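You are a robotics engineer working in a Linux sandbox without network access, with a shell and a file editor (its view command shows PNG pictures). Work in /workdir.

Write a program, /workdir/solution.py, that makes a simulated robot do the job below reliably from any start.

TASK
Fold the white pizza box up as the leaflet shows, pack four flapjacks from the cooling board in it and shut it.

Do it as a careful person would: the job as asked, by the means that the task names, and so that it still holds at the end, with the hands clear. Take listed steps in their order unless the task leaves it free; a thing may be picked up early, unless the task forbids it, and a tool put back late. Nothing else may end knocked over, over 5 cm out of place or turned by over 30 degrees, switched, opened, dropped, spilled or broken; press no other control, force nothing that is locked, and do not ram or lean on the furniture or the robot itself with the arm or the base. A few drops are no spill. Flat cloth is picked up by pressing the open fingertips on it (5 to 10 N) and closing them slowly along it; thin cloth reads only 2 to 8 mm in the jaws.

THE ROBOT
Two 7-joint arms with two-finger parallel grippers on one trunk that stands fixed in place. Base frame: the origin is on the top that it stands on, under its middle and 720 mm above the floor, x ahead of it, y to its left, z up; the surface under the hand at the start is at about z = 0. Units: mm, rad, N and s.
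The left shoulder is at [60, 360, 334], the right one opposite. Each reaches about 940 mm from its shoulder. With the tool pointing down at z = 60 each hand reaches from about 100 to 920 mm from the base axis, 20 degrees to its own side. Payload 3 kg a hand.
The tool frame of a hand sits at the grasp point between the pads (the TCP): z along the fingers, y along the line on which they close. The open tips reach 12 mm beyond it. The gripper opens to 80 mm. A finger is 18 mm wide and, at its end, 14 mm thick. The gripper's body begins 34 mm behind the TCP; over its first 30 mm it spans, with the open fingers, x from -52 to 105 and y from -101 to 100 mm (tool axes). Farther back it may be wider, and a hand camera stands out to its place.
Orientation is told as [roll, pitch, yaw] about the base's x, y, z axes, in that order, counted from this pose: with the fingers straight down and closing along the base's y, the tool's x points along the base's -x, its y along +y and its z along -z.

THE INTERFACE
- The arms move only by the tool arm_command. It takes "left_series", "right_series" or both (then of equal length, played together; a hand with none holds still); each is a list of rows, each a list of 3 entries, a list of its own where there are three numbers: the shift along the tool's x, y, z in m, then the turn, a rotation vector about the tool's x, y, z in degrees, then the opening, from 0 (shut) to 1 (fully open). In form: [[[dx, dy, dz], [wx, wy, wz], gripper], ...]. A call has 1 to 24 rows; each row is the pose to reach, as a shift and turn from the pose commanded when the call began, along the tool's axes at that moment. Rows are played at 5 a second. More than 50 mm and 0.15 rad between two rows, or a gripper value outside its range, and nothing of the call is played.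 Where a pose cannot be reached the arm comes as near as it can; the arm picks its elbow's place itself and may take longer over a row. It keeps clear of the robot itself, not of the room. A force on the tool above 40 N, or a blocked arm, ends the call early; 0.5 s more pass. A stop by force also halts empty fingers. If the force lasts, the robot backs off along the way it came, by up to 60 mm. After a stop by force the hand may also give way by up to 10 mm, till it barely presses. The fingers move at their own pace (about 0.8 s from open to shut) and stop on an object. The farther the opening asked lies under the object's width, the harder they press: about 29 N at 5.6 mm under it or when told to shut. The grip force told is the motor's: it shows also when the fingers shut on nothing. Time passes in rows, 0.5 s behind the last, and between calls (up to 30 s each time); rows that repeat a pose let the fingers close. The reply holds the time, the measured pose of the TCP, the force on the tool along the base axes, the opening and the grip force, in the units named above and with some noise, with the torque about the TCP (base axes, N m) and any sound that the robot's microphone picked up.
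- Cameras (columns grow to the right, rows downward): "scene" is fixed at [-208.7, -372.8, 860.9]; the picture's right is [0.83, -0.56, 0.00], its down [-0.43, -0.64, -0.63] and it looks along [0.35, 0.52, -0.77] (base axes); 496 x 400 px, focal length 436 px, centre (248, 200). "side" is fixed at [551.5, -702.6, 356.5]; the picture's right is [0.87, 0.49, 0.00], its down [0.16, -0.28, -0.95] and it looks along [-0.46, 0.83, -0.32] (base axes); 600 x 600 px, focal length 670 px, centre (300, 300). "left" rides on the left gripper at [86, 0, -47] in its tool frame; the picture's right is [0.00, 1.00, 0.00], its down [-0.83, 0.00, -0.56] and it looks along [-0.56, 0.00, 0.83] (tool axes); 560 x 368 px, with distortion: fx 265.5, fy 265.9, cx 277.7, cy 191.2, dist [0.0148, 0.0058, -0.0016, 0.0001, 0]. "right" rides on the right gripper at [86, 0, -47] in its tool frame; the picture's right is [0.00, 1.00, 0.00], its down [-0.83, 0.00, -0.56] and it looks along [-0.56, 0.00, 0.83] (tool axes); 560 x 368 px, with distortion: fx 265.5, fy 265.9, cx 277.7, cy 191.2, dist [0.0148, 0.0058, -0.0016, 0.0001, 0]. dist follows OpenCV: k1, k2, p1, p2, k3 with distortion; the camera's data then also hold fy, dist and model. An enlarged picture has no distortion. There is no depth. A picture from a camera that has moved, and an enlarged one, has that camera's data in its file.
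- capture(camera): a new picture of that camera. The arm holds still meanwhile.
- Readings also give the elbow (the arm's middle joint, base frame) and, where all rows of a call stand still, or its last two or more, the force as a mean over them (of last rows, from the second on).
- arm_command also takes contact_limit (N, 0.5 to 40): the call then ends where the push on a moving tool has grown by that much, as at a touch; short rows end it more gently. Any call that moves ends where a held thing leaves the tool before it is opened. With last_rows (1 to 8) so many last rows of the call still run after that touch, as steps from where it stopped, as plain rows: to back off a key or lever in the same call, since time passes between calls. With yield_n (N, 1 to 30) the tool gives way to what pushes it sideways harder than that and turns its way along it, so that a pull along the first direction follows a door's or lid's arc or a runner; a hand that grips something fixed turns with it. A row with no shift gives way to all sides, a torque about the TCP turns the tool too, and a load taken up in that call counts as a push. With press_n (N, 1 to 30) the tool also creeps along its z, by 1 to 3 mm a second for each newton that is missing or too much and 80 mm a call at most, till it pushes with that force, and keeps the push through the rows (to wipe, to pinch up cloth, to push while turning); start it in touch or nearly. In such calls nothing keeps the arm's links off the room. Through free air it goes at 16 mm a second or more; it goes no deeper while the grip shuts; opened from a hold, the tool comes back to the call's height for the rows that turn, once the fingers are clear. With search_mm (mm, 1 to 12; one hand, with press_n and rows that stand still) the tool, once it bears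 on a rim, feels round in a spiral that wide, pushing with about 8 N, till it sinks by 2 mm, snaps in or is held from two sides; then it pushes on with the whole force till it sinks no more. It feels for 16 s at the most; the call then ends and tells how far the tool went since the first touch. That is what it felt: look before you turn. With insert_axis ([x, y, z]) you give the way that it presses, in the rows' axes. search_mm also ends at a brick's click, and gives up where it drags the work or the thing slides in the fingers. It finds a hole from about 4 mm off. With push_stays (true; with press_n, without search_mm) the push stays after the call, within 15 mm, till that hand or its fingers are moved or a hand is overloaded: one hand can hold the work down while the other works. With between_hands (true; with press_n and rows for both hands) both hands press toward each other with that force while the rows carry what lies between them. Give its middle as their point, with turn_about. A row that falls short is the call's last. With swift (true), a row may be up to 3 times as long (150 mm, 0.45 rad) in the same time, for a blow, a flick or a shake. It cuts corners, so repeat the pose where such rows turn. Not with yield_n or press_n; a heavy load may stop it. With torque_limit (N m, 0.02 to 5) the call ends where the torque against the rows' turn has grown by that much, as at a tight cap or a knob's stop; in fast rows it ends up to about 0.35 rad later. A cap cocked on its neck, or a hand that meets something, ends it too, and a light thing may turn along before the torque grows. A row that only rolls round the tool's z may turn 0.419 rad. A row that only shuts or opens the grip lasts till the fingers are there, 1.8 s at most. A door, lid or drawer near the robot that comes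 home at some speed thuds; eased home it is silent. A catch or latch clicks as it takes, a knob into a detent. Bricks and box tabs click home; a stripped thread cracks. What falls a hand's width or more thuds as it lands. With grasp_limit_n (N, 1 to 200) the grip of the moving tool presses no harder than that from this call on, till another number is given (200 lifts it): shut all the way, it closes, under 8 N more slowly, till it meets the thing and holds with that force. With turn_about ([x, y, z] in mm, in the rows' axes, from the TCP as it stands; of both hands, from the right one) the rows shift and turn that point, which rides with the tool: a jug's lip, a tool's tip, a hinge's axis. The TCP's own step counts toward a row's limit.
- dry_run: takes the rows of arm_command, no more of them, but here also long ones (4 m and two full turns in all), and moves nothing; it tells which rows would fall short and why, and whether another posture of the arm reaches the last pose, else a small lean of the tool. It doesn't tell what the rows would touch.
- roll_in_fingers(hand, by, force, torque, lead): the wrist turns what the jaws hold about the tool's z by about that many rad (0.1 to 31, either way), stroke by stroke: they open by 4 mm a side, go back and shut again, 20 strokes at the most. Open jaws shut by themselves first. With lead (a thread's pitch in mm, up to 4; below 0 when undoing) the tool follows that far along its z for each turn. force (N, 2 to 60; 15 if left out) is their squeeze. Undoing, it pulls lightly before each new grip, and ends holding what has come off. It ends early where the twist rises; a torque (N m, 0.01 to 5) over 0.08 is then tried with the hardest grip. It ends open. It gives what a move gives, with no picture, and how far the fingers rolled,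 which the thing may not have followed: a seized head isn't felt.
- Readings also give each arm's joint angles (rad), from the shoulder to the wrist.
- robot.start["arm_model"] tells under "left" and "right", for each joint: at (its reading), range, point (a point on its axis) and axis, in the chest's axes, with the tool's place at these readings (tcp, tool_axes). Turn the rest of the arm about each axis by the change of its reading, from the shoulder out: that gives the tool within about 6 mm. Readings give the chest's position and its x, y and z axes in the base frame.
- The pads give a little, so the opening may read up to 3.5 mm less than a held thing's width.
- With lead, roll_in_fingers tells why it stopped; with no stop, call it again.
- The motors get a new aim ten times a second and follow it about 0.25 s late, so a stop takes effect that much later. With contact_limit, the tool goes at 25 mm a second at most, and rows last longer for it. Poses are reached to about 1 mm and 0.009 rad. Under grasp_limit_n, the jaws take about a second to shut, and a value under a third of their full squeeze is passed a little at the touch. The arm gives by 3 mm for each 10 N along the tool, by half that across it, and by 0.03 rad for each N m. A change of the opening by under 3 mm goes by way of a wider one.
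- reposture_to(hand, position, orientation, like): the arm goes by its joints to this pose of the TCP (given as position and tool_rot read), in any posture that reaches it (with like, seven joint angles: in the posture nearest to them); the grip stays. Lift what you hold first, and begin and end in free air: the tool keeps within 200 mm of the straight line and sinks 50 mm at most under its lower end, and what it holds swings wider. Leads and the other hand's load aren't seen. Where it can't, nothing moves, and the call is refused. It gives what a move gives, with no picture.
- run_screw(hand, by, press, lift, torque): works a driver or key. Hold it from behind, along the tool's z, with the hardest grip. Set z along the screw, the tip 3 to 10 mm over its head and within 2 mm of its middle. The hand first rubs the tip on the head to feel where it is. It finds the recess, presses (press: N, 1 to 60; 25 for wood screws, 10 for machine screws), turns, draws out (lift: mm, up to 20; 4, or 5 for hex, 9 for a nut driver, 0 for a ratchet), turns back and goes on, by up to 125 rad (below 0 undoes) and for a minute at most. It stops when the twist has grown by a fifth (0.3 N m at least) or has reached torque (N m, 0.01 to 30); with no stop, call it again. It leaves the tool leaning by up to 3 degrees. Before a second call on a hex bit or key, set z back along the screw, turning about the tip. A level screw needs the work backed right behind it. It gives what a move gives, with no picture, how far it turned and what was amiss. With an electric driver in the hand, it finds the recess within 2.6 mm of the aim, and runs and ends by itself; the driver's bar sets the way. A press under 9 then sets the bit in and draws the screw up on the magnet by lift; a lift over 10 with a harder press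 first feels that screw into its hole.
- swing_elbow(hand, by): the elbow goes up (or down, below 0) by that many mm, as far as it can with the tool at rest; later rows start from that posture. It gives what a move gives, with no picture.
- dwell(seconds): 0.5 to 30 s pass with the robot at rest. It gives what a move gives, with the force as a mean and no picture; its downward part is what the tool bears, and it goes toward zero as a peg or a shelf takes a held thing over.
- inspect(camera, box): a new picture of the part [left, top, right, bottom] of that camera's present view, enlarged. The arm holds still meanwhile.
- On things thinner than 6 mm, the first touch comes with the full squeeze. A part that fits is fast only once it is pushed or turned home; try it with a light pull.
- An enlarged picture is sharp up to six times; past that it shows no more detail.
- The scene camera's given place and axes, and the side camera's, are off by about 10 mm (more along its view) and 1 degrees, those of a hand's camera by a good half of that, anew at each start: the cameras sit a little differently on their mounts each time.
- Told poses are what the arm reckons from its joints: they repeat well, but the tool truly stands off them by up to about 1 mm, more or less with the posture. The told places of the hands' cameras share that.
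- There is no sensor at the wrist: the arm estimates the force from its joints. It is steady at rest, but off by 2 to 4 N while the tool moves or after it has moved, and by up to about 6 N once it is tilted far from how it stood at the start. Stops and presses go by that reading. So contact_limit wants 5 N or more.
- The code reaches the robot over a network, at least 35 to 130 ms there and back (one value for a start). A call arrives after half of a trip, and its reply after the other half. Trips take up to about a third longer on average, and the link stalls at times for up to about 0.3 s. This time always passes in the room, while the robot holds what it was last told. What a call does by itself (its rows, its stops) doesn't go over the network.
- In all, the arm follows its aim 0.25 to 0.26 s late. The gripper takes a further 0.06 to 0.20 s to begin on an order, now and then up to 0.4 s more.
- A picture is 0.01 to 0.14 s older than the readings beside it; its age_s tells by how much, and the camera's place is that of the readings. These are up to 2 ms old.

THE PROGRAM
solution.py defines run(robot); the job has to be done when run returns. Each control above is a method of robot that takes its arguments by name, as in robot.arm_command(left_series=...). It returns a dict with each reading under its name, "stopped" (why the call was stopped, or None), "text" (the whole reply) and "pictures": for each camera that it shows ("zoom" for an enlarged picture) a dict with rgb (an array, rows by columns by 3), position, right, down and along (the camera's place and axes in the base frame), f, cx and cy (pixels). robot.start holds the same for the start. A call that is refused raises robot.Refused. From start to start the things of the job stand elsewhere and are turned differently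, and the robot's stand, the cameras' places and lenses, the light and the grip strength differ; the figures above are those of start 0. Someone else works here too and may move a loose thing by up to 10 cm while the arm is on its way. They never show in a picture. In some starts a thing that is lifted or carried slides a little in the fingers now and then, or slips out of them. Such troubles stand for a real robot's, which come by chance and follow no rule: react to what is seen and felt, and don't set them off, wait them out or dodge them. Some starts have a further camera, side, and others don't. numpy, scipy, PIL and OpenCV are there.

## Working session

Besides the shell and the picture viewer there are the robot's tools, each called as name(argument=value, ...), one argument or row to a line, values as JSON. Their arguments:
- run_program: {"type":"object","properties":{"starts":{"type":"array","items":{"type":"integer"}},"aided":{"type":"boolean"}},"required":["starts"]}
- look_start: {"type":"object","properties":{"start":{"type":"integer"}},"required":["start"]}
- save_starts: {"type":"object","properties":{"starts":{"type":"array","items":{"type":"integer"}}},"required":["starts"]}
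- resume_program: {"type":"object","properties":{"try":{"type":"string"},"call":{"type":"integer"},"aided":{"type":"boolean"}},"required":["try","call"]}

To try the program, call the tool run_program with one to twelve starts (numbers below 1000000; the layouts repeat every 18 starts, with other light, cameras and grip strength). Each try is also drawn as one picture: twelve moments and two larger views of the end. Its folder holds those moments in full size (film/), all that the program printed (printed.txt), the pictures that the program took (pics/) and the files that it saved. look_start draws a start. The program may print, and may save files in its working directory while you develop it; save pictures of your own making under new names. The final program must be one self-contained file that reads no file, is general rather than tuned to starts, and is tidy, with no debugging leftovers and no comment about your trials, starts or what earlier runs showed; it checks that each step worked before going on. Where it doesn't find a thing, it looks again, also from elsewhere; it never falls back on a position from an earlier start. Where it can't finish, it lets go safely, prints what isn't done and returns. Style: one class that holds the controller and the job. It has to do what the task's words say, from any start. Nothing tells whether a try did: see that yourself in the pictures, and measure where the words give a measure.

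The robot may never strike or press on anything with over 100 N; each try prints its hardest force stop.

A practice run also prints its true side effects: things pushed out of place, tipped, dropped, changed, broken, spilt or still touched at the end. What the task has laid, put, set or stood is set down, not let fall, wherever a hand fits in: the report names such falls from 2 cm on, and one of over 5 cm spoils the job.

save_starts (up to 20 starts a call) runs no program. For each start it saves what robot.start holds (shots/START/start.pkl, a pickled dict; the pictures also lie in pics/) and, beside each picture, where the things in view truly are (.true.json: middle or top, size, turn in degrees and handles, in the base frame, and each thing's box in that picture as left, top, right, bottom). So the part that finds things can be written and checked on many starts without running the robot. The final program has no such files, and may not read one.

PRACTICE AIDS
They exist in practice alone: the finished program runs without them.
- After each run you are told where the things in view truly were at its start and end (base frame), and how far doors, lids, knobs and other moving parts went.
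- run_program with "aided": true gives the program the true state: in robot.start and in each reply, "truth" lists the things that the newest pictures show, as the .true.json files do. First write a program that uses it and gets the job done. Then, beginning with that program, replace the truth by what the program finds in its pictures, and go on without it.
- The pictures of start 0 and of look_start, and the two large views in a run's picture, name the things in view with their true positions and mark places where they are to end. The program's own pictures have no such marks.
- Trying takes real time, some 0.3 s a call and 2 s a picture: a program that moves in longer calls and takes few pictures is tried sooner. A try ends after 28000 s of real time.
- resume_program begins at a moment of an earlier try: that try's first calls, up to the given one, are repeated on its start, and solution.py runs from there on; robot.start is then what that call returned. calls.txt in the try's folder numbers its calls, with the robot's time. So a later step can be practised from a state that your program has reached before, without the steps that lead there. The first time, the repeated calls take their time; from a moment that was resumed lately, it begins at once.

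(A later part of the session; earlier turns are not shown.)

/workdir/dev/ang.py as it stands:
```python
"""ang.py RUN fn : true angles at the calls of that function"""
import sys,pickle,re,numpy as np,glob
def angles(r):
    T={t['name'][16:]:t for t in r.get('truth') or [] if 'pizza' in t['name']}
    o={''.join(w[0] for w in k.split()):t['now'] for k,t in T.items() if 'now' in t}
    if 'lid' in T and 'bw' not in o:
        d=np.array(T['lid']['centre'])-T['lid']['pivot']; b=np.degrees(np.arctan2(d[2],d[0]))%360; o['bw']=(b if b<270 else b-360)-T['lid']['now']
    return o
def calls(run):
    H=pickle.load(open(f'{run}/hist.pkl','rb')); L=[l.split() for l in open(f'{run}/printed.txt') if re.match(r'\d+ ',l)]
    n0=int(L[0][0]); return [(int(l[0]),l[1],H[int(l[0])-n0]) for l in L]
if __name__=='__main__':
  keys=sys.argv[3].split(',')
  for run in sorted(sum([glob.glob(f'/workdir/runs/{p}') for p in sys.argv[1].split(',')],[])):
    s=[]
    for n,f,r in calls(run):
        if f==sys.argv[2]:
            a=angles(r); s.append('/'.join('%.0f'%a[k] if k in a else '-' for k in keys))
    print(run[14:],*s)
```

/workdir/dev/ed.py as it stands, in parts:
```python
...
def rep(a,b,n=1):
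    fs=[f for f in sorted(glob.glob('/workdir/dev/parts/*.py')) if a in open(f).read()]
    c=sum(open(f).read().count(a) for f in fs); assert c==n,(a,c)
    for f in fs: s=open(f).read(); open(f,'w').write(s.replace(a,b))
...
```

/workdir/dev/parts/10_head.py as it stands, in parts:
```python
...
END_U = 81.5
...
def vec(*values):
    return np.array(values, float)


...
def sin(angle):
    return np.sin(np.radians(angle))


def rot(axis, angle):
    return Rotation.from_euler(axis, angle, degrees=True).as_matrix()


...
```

```bash
cd /workdir/dev && ls && cat parts/40_fold.py
```

```text
ang.py
base.py
brief.sh
cake.py
chk.py
clr.py
ed.py
fake.py
final.sh
harness.py
hj.py
inhand.py
kin.py
last.sh
log.sh
looks.py
mk.sh
mont.py
mounts.pkl
parts
parts_v1
parts_v2
parts_v3
parts_v4
parts_v5
rep.py
rs.sh
s.py
scan.py
see.py
selfc.py
state_199.pkl
state_209.pkl
state_236.pkl
state_269.pkl
state_277.pkl
state_281.pkl
sum.sh
vis.py
    # ---- folding ----

    def draw_blank(self):
        """Hook two fingertips into the floor's slots and draw the blank to the work place."""
        axes = tool(0, -35)
        edge = axes @ vec(-TIP_X, 0, TIP_Z)
        self.to("right", vec(-80, 0, CARD + 3) - edge, axes, speed=100)
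        self.settle("right", 1)
        top = self.touch("right", (0, 0, -8))
        if top is None:
            raise Trouble("the fingers didn't meet the blank")
        self.table = top[2] + edge[2] - CARD
        self.by("right", (7, 0, -2.2), speed=8)
        self.by("right", (0, 0, -0.6), rest=1)
        self.set_box(*WORK_PLACE, 0.0)
        for v in (6, -6, 0):
            self.to("right", (-73 - edge[0], v, top[2] - 2.8), axes, speed=40, rest=1)
        self.play()
        self.by("right", (-3, 0, 10), speed=50)
        self.to("right", (30, 0, 120))
        self.play()

    def hold(self, hand, u, v, axes, push=28.0):
        """Press the card to the table with two open fingertips, and keep pressing."""
        low = TIP_Z * -axes[2, 2] + TIP_X * abs(axes[2, 0]) + CARD
        self.way_out[hand] = 64, (0, 0, 38)
        self.to(hand, (u, v, 52), axes, jaw=64)
        self.to(hand, (u, v, low + 3), speed=120, rest=1)
        self.to(hand, (u, v, low - 1 - push / 8), speed=8)
        self.play()
        self.to(hand, rest=4)
        self.play(press_n=push, push_stays=True)

    def let_go(self, hand, height=70.0):
        """End a press and lift the hand."""
        self.by(hand, (0, 0, height), rest=1)
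        self.play()
        self.aim[hand] = self.pose(hand)
        self.way_out.pop(hand, None)

    def meets_edge(self, hand, out):
        """Play the queued push; tell whether the card's edge pushes back along `out`."""
        free = self.force(hand)
        self.play()
        return (self.force(hand) - free) @ vec(*out) > 6

    def fold_over(self, hand, u):
        """Lift the side next to that hand by its edge, and bend it so far over that it springs back to upright."""
        sign = SIDE[hand]

        def corner(reach, z, lean=0.0, **how):
            axes = tool(-90 * sign, lean)
            self.to(hand, vec(u, sign * (SIDE_V + reach), z + self.table) - axes @ vec(-TIP_X, 0, TIP_Z), axes, **how)

        corner(WALL + 6, 28, jaw=0)
        self.way_out[hand] = 0, (0, 12 * sign, 5)
        corner(WALL + 5, 3, speed=100, rest=1)
        corner(WALL + 4, 0.7, speed=5)
        self.settle(hand, 1)
        corner(WALL - 6, 0.7, speed=12)
        if not self.meets_edge(hand, (0, sign, 0)) and not self.again:
            raise Trouble("the finger missed the side's edge")
        for angle in range(8, 57, 8):
            corner((WALL - 6) * cos(angle), 0.6 + (WALL - 5) * sin(angle))
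        self.to(hand, rest=3)
        self.play()
        corner(WALL - 4, 0.8 * WALL, speed=60)
        corner(WALL + 4, 0.5 * WALL)
        corner(WALL + 4, 3, rest=1)
        corner(WALL - 4, 3, speed=15)
        self.play()
        for angle in range(20, 51, 5):
            corner(WALL * cos(angle) - 2, max(3, WALL * sin(angle) - 8.5))
        for angle in range(54, 159, 3):
            lean, arm = np.clip(angle - 60, 0, 10), WALL - 9
            if angle + lean < 90:
                corner(WALL * cos(angle) + 1.5 * sin(angle) - 10 * sin(lean), WALL * sin(angle) - 8.5, lean)
            else:
                corner(arm * cos(angle) + 1.5 * sin(angle), 1.5 + arm * sin(angle) - 1.5 * cos(angle), lean)
        self.wait(12)
        corner(-0.3 * WALL, WALL - 6, 10, speed=40)
        corner(4, WALL - 2, 10, speed=40)
        corner(20, 50)
        self.play()

    def sweep_ear(self, hand, end, sign, most=150):
        """Sweep the ear at that end (+1 back, -1 front) and side inward, well past square."""
        axes, side = tool(90 + 90 * end), 87.0

        def finger(angle, z, gap=0.0, **how):
            along = vec(end * cos(angle), -sign * sin(angle), 0)
            normal = vec(end * sin(angle), sign * cos(angle), 0)
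            jaw = np.interp(angle, (0, 60), (80, 50))
            height = np.interp(angle, (70, 110), (35, 19))
            hinge = vec(end * EAR_U, sign * (SIDE_V + height * cos(side)), z + TIP_Z)
            off = CARD / 2 + gap + TIP_X * abs(normal[0]) + TIP_Y / 2 * abs(normal[1])
            self.to(hand, hinge + 30 * along + off * normal - vec(0, sign * (jaw + TIP_Y) / 2, 0), axes,
                    jaw=jaw, **how)

        finger(-35, 50, gap=4, rest=1)
        finger(-35, 16, gap=4, speed=100, rest=1)
        for angle in np.linspace(-35, most, 21):
            finger(angle, np.interp(angle, (30, 120), (16, 23)))
        # An ear that springs back far wedges the wall that comes up behind it, so its crease gets time to set.
        self.wait(7 if end > 0 else 3.5)
        for angle in range(most - 15, 59, -15):
            finger(angle, np.interp(angle, (60, most), (17, 23)))
        finger(55, 55, speed=100)
        self.play()

    def finger_back(self, u, z, v=44.0, jaw=0.0, **how):
        """Queue a move of the left hand, told by the back of the fingertip that is nearer to the lid."""
        axes = tool(-90)
        self.to("left", vec(u, v, z + self.table) - axes @ vec(0, jaw / 2 + TIP_Y, TIP_Z), axes, jaw=jaw, **how)

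    def raise_front(self):
        """Crease the wall top, raise the front wall, and lay the inner wall level over the floor."""
        self.way_out["left"] = 0, (-10, 0, 5)
        self.finger_back(-END_U - 85, 3, 0, speed=100, rest=1)
        self.finger_back(-END_U - 84, 0.6, 0, speed=5)
        self.settle("left", 1)
        self.finger_back(-END_U - 74, 0.6, 0, speed=12)
        if self.meets_edge("left", (-1, 0, 0)):
            hinge = self.place("left")[0] + TIP_Y + 42
            for angle in range(0, 66, 5):
                arm = np.interp(angle, (0, 20), (37.5, 39.5))
                self.finger_back(hinge - arm * cos(angle), 0.5 + (arm - 1) * sin(angle), 0)
            self.to("left", rest=3)
            self.play()
            self.finger_back(-END_U - 66, 42, 0, speed=40)
            self.finger_back(-END_U - 86, 34, 0, speed=60)
        elif not self.again:
            raise Trouble("the finger missed the inner wall's edge")
        self.finger_back(-END_U - 86, 6, 0, rest=1)
        self.finger_back(-END_U - 72, 6, 0, speed=25)
        self.play()
        for angle in range(15, 91, 5):
            late = max(0, angle - 60) / 30
            self.finger_back(-END_U - 73 * cos(angle), min(75 * sin(angle) - 9, 60), 44 * late, 34 * late)
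        self.play()
        self.way_out["left"] = 80, (0, 0, 20)
        for angle in range(10, 91, 10):
            arm = np.interp(angle, (10, 60, 90), (21, 35, 44))
            u, _, z = vec(-END_U, 0, 39.5) + rot("y", angle) @ vec(-1.5, 0, arm)
            self.finger_back(u, z, jaw=np.interp(angle, (30, 90), (34, 46)), speed=25)
        self.play()

    def catch_front(self):
        """Stand up a front wall that has unrolled, and bring the other finger over its inner wall."""
        self.way_out["left"] = 80, (0, 0, 20)
        for pad, z, jaw in ((-126, 90, 80), (-126, 22, 80), (-100, 26, 68), (-84, 30, 52), (-84, 36.5, 52)):
            self.finger_back(pad + jaw + TIP_Y, z, jaw=jaw, speed=50, rest=1)
        self.play()
        self.finger_back(-37.5, 36.5, jaw=33.5, speed=25)
        self.play()

    def roll_front(self, caught):
        """Push the inner wall down and toward the front wall, low by its tabs, and end with both in the jaws."""
        for part in ((10, 20), (30, 40), (50, 60)):
            for angle in part:
                pad, _, z = vec(-75.5, 0, 39.3) + rot("y", angle) @ vec(np.interp(angle, (0, 60), (25, 33)), 0, 1.5)
                behind = -84 if caught else np.interp(angle, (0, 25, 55), (-97, -90, -83.5))
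                self.finger_back(pad + TIP_Y, z, jaw=pad - behind, speed=15)
            self.play()
        for pad, z, jaw in ((-55, 5, 28.5), (-62, 5, 21), (-66, 5, 16.5), (-72, 6, 10)):
            self.finger_back(pad + TIP_Y, z, jaw=jaw, speed=9)
            self.play()
        for _ in range(3):
            self.to("left", jaw=0, rest=4)
            self.play()
            if self.width("left") <= 12:
                break
            # The tabs have wedged on the floor; eased, the wall top springs up and frees them.
            self.to("left", jaw=self.width("left") + 3.5, rest=3)
        self.check_grip("left", "the rolled wall", 7, 12)

    def click_tabs(self):
        """Press on the rolled wall, which the left jaws guide, until its tabs click into the slots."""
        self.to("right", (100, -60, 110), tool(180), jaw=0)
        self.to("right", (90, -100, 110), tool(90, 12))
        self.posture("right", (60, -100, 110), tool(90, 12), "holds side")
        try:
            self.to("right", (-78, -100, 90))
            self.posture("right", (-78, -80, 80), tool(90, 12), "clicks")
            self.to("right", (-78, -64, 60))
            self.play()
            for push, jaw in ((20, 11), (26, 12), (28, 13), (24, 15)):
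                self.to("right", rest=7)
                self.play(press_n=push, push_stays=True)
                self.to("left", jaw=jaw, rest=4)
                self.pinch("left", "the rolled wall", 7, 12)
                if self.clicks >= 2:
                    return
            raise Trouble("the tabs didn't click")
        finally:
            self.let_go("right", 60)
            self.to("right", (70, -110, 110))
            self.posture("right", (110, -90, 110), tool(100), "turns")
```

```bash
cd /workdir/dev && diff -r parts_v5 parts; cat final.sh; cat rs.sh; cat mk.sh
```

```text
diff -r parts_v5/40_fold.py parts/40_fold.py
104,105c104,105
<         # A back ear that springs back far would wedge the back wall, so its crease gets time to set.
<         self.wait(7 if end > 0 else 1)
---
>         # An ear that springs back far wedges the wall that comes up behind it, so its crease gets time to set.
>         self.wait(7 if end > 0 else 3.5)
139c139
<             self.finger_back(-END_U - 73 * cos(angle), 75 * sin(angle) - 9, 44 * late, 34 * late)
---
>             self.finger_back(-END_U - 73 * cos(angle), min(75 * sin(angle) - 9, 60), 44 * late, 34 * late)
143c143,144
<             u, _, z = vec(-END_U, 0, 39.5) + rot("y", angle) @ vec(-1.5, 0, np.interp(angle, (60, 90), (36, 44)))
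---
>             arm = np.interp(angle, (10, 60, 90), (21, 35, 44))
>             u, _, z = vec(-END_U, 0, 39.5) + rot("y", angle) @ vec(-1.5, 0, arm)
171c172
<                 return
---
>                 break
174c175
<         raise Trouble("the inner wall doesn't roll in")
---
>         self.check_grip("left", "the rolled wall", 7, 12)
diff -r parts_v5/50_pack.py parts/50_pack.py
27c27
<         It is told as the flapjack, the hand's turn and lean, and how far aside of the middle it grips.
---
>         It is told as the flapjack, the hand's turn and lean, how far aside of the middle it grips, and the opening.
35d34
<             jaws = point[:2].tolist(), (CAKE[across] + 2 * TIP_Y + 11, 2 * TIP_X + 4), turn
37,39c36,41
<             if not any(cv2.rotatedRectangleIntersection(jaws, block)[0] for block in blocks):
<                 cost = (cake[1] - 3 * cake[0]) / 10 + abs(turn) / 2 + lean + 0.7 * abs(aside - wanted)
<                 grips.append((cost, point, (cake, turn, lean, aside)))
---
>             for jaw in (74, 67, CAKE[0] + 9, CAKE[across] + 9):
>                 fingers = point[:2].tolist(), (jaw + 2 * TIP_Y + 2, 2 * TIP_X + 4), turn
>                 if not any(cv2.rotatedRectangleIntersection(fingers, block)[0] for block in blocks):
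>                     cost = (cake[1] - 3 * cake[0]) / 10 + abs(turn) / 2 + lean + 0.7 * abs(aside - wanted) - jaw
>                     grips.append((cost, point, (cake, turn, lean, aside, jaw)))
>                     break
46c48
<     def pick(self, cake, turn, lean, aside):
---
>     def pick(self, cake, turn, lean, aside, jaw):
49d50
<         width = CAKE[int(abs(sin(turn - cake[3])) > 0.5)]
58,59c59,60
<         self.way_out["right"] = width + 9, (0, 0, 45)
<         self.to_base("right", point + (0, 0, 22), jaw=width + 9, speed=80, rest=1)
---
>         self.way_out["right"] = min(jaw, CAKE[0] + 9), (0, 0, 45)
>         self.to_base("right", point + (0, 0, 22), jaw=jaw, speed=80, rest=1)
63a65,67
>         for opening in np.linspace(jaw, min(jaw, CAKE[0] + 7), 4):
>             self.to("right", jaw=opening)
>         self.play(grasp_limit_n=4.5)
diff -r parts_v5/60_job.py parts/60_job.py
67c67
<         self.shape.update({"side": 85, "back ear": 87, "front ear": 80})
---
>         self.shape.update({"side": 85, "back ear": 87, "front ear": 84})
151c151
<         cake, turn, lean, aside = self.choose_grip(cakes, cakes + inside, -10 * np.sign(v) * (u > 0))
---
>         cake, turn, lean, aside, jaw = self.choose_grip(cakes, cakes + inside, -10 * np.sign(v) * (u > 0))
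153c153
<         width = self.put(first, v, lean, aside, self.pick(cake, turn, lean, aside))
---
>         width = self.put(first, v, lean, aside, self.pick(cake, turn, lean, aside, jaw))
232c232
<     def attempt(self, what, step, *values, tries=4):
---
>     def attempt(self, what, step, *values):
235c235
<         for count in range(tries):
---
>         for count in range(7 if step == self.pack else 4):
#!/bin/bash
cd /workdir; python3 - <<'F'
import glob
out=''
for f in sorted(glob.glob('dev/parts/*.py')):
    t=open(f).read().strip('\n')
    out+=('' if not out else '\n\n' if t.startswith('    ') or t.startswith('#') else '\n\n\n')+t
open('solution.py','w').write(out+'\n\n\ndef run(robot):\n    PizzaBoxJob(robot).run()\n')
F
python3 -m py_compile solution.py; awk 'length>120{print "long",NR}' solution.py; wc -l solution.py
#!/bin/bash
# rs.sh RUN first last [extra python] : build a test that resumes RUN at that step; prints the call
n=$(grep "^STEP $2 " /workdir/runs/$1/printed.txt | head -1 | awk '{print $NF}')
/workdir/dev/mk.sh <<F
def test(j):
    j.load('$1',$n); $4
    j.run($2,$3); j.mark(); $5
F
echo call $n
#!/bin/bash
# build a dev solution: parts + harness + test from stdin
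cd /workdir; cat dev/parts/*.py dev/harness.py - > solution.py; python3 -m py_compile solution.py
```

```bash
cd /workdir/dev && cat > /tmp/e.py <<'E'
from ed import *
rep("min(75 * sin(angle) - 9, 60)", "75 * sin(angle) - 9")
rep("""            arm = np.interp(angle, (10, 60, 90), (21, 35, 44))
            u, _, z = vec(-END_U, 0, 39.5) + rot("y", angle) @ vec(-1.5, 0, arm)
""", """            u, _, z = vec(-END_U, 0, 39.5) + rot("y", angle) @ vec(-1.5, 0, np.interp(angle, (60, 90), (36, 44)))
""")
E
PYTHONPATH=. python3 /tmp/e.py; diff parts_v5/40_fold.py parts/40_fold.py; cat parts/60_job.py; python3 ang.py '094_start46' raise_front fw,wt,iw;  python3 ang.py '094_start4[2345789]' raise_front fw,wt,iw
```

```text
104,105c104,105
<         # A back ear that springs back far would wedge the back wall, so its crease gets time to set.
<         self.wait(7 if end > 0 else 1)
---
>         # An ear that springs back far wedges the wall that comes up behind it, so its crease gets time to set.
>         self.wait(7 if end > 0 else 3.5)
171c171
<                 return
---
>                 break
174c174
<         raise Trouble("the inner wall doesn't roll in")
---
>         self.check_grip("left", "the rolled wall", 7, 12)

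    # ---- the steps ----

    def lay_out(self):
        self.find_blank()
        self.draw_blank()
        self.survey()
        if self.strayed(WORK_PLACE, 9, 3.5):
            raise Trouble("the blank didn't follow the fingers")

    def fold_left_side(self):
        self.square_up()
        x, y, z = self.pose("left")[0]
        if y > LEFT_WAITS[1] + 50:
            self.to_base("left", (x - 20, y, max(z, 350)), DOWN)
            self.to_base("left", (330, 200, 350))
            self.to_base("left", LEFT_WAITS, tool(-45))
        self.to("right", (120, -50, 140), tool(90))
        self.posture("right", (120, -50, 140), tool(90), "turns")
        self.to("right", (70, -50, 60))
        self.hold("right", 22, -50, tool(90, 12))
        self.to("left", (-30, 129, 90), tool(-90), jaw=0)
        self.posture("left", (-30, 129, 80), tool(-90), "side")
        self.fold_over("left", -30)
        self.let_go("right", 35)
        self.check_side(1, (88, 0))

    def fold_right_side(self):
        self.square_up()
        self.to("right", (120, -50, 140), tool(90))
        self.posture("right", (120, -50, 140), tool(90), "turns")
        self.to("right", (110, -130, 60))
        self.play()
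        self.to("left", (10, 38, 90), tool(-90, 12))
        self.posture("left", (10, 38, 80), tool(-90, 12), "holds side")
        self.hold("left", 10, 38, tool(-90, 12))
        self.fold_over("right", 50)
        self.let_go("left")
        self.check_side(-1, (88, 88))

    def check_side(self, sign, angles):
        self.shape["side"] = angles
        self.survey()
        if not self.bare((-70, 87 * sign, WALL), (70, 87 * sign, WALL)):
            raise Trouble("the side doesn't stand")

    def fold_ears(self):
        self.square_up()
        out = {end: [sign for sign in (1, -1) if not (self.again and self.ear_is_in(end, sign))] for end in (1, -1)}
        self.turn_right_hand()
        self.to("left", (-100, 0, 90), tool(0, 10))
        self.posture("left", (-100, 0, 80), tool(0, 10), "holds front")
        if out[1]:
            self.hold("left", -100, 0, tool(0, 10), 15)
            for sign in out[1]:
                self.sweep_ear("right", 1, sign)
            self.let_go("left", 60)
        if out[-1]:
            self.to("right", (160, 0, 90))
            self.posture("right", (160, 0, 80), tool(180), "holds back")
            self.hold("right", 160, 0, tool(180), 15)
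            self.to("left", (-100, 0, 90), tool(0))
            self.posture("left", (-100, 0, 80), tool(0), "holds front")
            for sign in out[-1]:
                self.sweep_ear("left", -1, sign)
            self.let_go("right")
        self.shape.update({"side": 85, "back ear": 87, "front ear": 84})
        self.survey()
        if not all(self.ear_is_in(end, sign) for end in (1, -1) for sign in (1, -1)):
            raise Trouble("an ear still stands out")

    def turn_right_hand(self):
        """Bring the right hand over the back wall, with its jaws across the box."""
        self.to("right", (120, -50, 140), tool(110))
        self.to("right", (115, -30, 110), tool(180))
        self.posture("right", (110, -30, 100), tool(180), "ears")

    def fold_front(self):
        self.square_up()
        unrolled = self.again and self.bare((-142, -50, 0), (-142, 50, 0))
        self.turn_right_hand()
        self.to("right", (57, -12, 90), tool(180, 15))
        self.posture("right", (57, -12, 80), tool(180, 15), "holds back")
        self.hold("right", 57, -12, tool(180, 15))
        self.finger_back(-END_U - 55, 150, 70, speed=250)
        self.finger_back(-END_U - 86, 60, 0)
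        self.posture("left", (-END_U - 86 - TIP_Y, 0, 60), tool(-90), "rolls")
        if unrolled:
            self.by("left", (0, 0, 45))
            self.catch_front()
        else:
            self.raise_front()
        self.roll_front(unrolled)
        self.let_go("right", 80)
        self.click_tabs()
        self.shape.update({"side": 89, "front ear": 90, "front": 90, "top": 83, "inner": 97})
        self.to("left", jaw=16, rest=2)
        self.to("left", (-78, 44, 24), tool(-90), speed=20, rest=1)
        self.play()

    def stand_lid(self):
        self.grip_front()
        self.to("right", (200, -130, 110), tool(90, 10), jaw=0)
        self.play()
        self.slide_box(310, -100)
        self.raise_lid()
        self.to("right", (200, -120, 260), tool(90), jaw=80)
        self.posture("right", (205, -45, 275), tool(90), "wings")
        self.look()
        if not self.bare((190, -95, CARD), (250, -95, CARD)):
            raise Trouble("the lid still lies on the table")

    def fold_wing(self, sign):
        self.over_lid(*((300, -160, -20) if sign > 0 else (312, -132, -5)))
        self.turn_wing(sign)
        self.shape["wing"] = (55 * (sign > 0), 55)

    def fold_flap(self):
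        self.over_lid(300, -160, -20)
        self.bend_flap()
        self.shape.update(back=LID_OPEN[0], lid=LID_OPEN[1], flap=61)

    def over_lid(self, *place):
        """Hold the box at that place, with the right hand above its lid."""
        self.grip_front()
        if self.again:
            self.to("right", (180, -60, 280), tool(90))
            self.posture("right", (220, -50, 270), tool(90), "wings")
        self.slide_box(*place)

    def make_room(self):
        self.fetch_left()
        self.grip_front(OVER_CAKES)
        self.slide_box(*PACK_PLACE)
        self.park_left()
        self.to("right", (30, 20, 260), tool(90))
        self.survey()

    def pack(self, u, v):
        """Fill one place, with a flapjack that lies astray in the box or else with one from outside."""
        if self.strayed(PACK_PLACE, 30, 15):
            self.make_room()
        inside = self.cakes_inside()
        if any(self.fills(cake, u, v) for cake in inside):
            return
        cakes = [cake for cake in inside if not any(self.fills(cake, *place) for place in PLACES)]
        cakes = cakes or self.cakes_outside()
        self.to_base("right", (225, 70, 130), tool(90))
        self.posture_base("right", (225, 70, 120), tool(90), "packs")
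        # At the back, the fingers have most room between the ears; in front, only short of the place.
        cake, turn, lean, aside, jaw = self.choose_grip(cakes, cakes + inside, -10 * np.sign(v) * (u > 0))
        first = max(u, -18)
        width = self.put(first, v, lean, aside, self.pick(cake, turn, lean, aside, jaw))
        if first > u:
            self.nudge(first + width / 2, v, u + width / 2)
        self.to("right", (30, 10, 100))
        self.survey()
        if not any(self.fills(cake, u, v) for cake in self.cakes_inside()):
            raise Trouble("the flapjack is not at its place")

    def lift_lid(self):
        self.fetch_left()
        self.grip_front(OVER_CAKES)
        self.slide_box(222, -135)
        self.push_lid_up()
        self.to("right", (220, -130, 280), tool(90), jaw=80)
        self.look()
        if not self.bare(*(lid_point(*LID_OPEN, 140) + (0, v, 0) for v in (-60, 30))):
            raise Trouble("the lid still leans far back")
        self.slide_box(*SHUT_PLACE)
        self.to("left", jaw=24, rest=3)
        self.survey()

    def lower_lid(self):
        behind = (125, 0, 0), (200, 0, 0)
        if not self.bare(*behind):
            if self.again:
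                self.lift_lid()
            self.doubts = [{"back": 90, "lid": lid, "wing": 86} for lid in (LID_AJAR - 12, LID_AJAR)]
            self.draw_lid_down()
            self.survey()
            if not self.bare(*behind):
                raise Trouble("the lid sprang back")
        self.check_wings(LID_AJAR)

    def check_wings(self, lid):
        for sign in (1, -1):
            if not self.bare(*(lid_point(90, lid, height, 6) + (0, 90 * sign, 0) for height in (50, 125))):
                raise Trouble("a wing is outside the box")

    def shut_lid(self):
        self.doubts = [{"back": back, "lid": 180 - back, "wing": 86, "flap": 88} for back in (87, 90)]
        self.tuck_flap()
        self.survey()
        if self.shape["lid"] < 90:
            raise Trouble("the lid doesn't stay down")
        if not self.bare((-92, -45, WALL), (-92, 45, WALL)):
            raise Trouble("the flap is outside the box")
        self.check_wings(90)

    # ---- the job ----

    def steps(self):
        return (("lay the blank out", self.lay_out),
                ("fold the left side up", self.fold_left_side),
                ("fold the right side up", self.fold_right_side),
                ("turn the ears in", self.fold_ears),
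                ("roll the front wall and click its tabs", self.fold_front),
                ("stand the lid up", self.stand_lid),
                ("turn the right wing in", self.fold_wing, -1),
                ("turn the left wing in", self.fold_wing, 1),
                ("turn the flap in", self.fold_flap),
                ("set the box by the cooling board", self.make_room),
                *((f"pack flapjack {number}", self.pack, *place) for number, place in enumerate(PLACES, 1)),
                ("lift the lid", self.lift_lid),
                ("lower the lid with its wings inside", self.lower_lid),
                ("tuck the flap in and shut the lid", self.shut_lid))

    def back_off(self):
        """Let go, and draw the hands out of the card by the ways that the present step has noted."""
        ways = {hand: self.way_out.get(hand, (None, (0, 0, 10))) for hand in ("right", "left")}
        for moving in (False, True):
            for hand, (jaw, shift) in ways.items():
                goal = self.place(hand) + moving * vec(*shift)
                for _ in range(2):
                    self.rows, self.aim[hand] = {"left": [], "right": []}, self.pose(hand)
                    self.to(hand, goal, jaw=jaw, speed=50, rest=4 * (not moving))
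                    with suppress(Trouble, self.robot.Refused):
                        self.play(grasp_limit_n=200)
                        break

    def attempt(self, what, step, *values):
        """Do a step; after a mishap, free the hands, look at the box and begin the step anew."""
        self.doubts = []
        for count in range(7 if step == self.pack else 4):
            self.again, self.way_out = count > 0, {}
            try:
                if self.again and step != self.lay_out:
                    self.survey()
                step(*values)
                return True
            except (Trouble, self.robot.Refused) as trouble:
                print(f"{what}: {trouble}")
                self.back_off()
        return False

    def run(self):
        steps = self.steps()
        for index, step in enumerate(steps):
            if not self.attempt(*step):
                print("Not done:", "; ".join(step[0] for step in steps[index:]))
                return
094_start46 -0/0/-0 -0/0/-0 -0/49/16 -0/22/3 47/66/13 20/30/2 15/30/2 15/30/2 16/31/3 18/33/4 49/65/12 86/79/16
094_start42 0/0/-0 -0/0/-0 -0/47/17 -0/22/4 64/45/12 91/70/19
094_start43 -0/0/-0 -0/-0/0 -0/49/16 -0/23/3 59/52/12 91/74/14
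094_start44 0/0/-0 0/0/-0 -0/46/19 -0/21/6 65/42/14 91/73/18
094_start45 -0/0/-0 -0/-0/0 -0/49/15 -0/23/2 56/55/12 91/76/14
094_start47 -0/0/-0 -0/0/-0 0/0/0 0/0/0 0/0/0 -0/0/-0 -0/50/15 -0/23/2 64/47/10 91/76/14
094_start48 0/0/-0 -0/0/-0 -0/48/15 -0/22/0 67/44/8 91/75/14
094_start49 -0/0/-0 -0/0/-0 -0/0/-0 -0/49/16 -0/23/3 59/51/12 91/72/17
```

```bash
cd /workdir/dev && ./final.sh && cp -r parts parts_v6
```

```text
1405 solution.py
```

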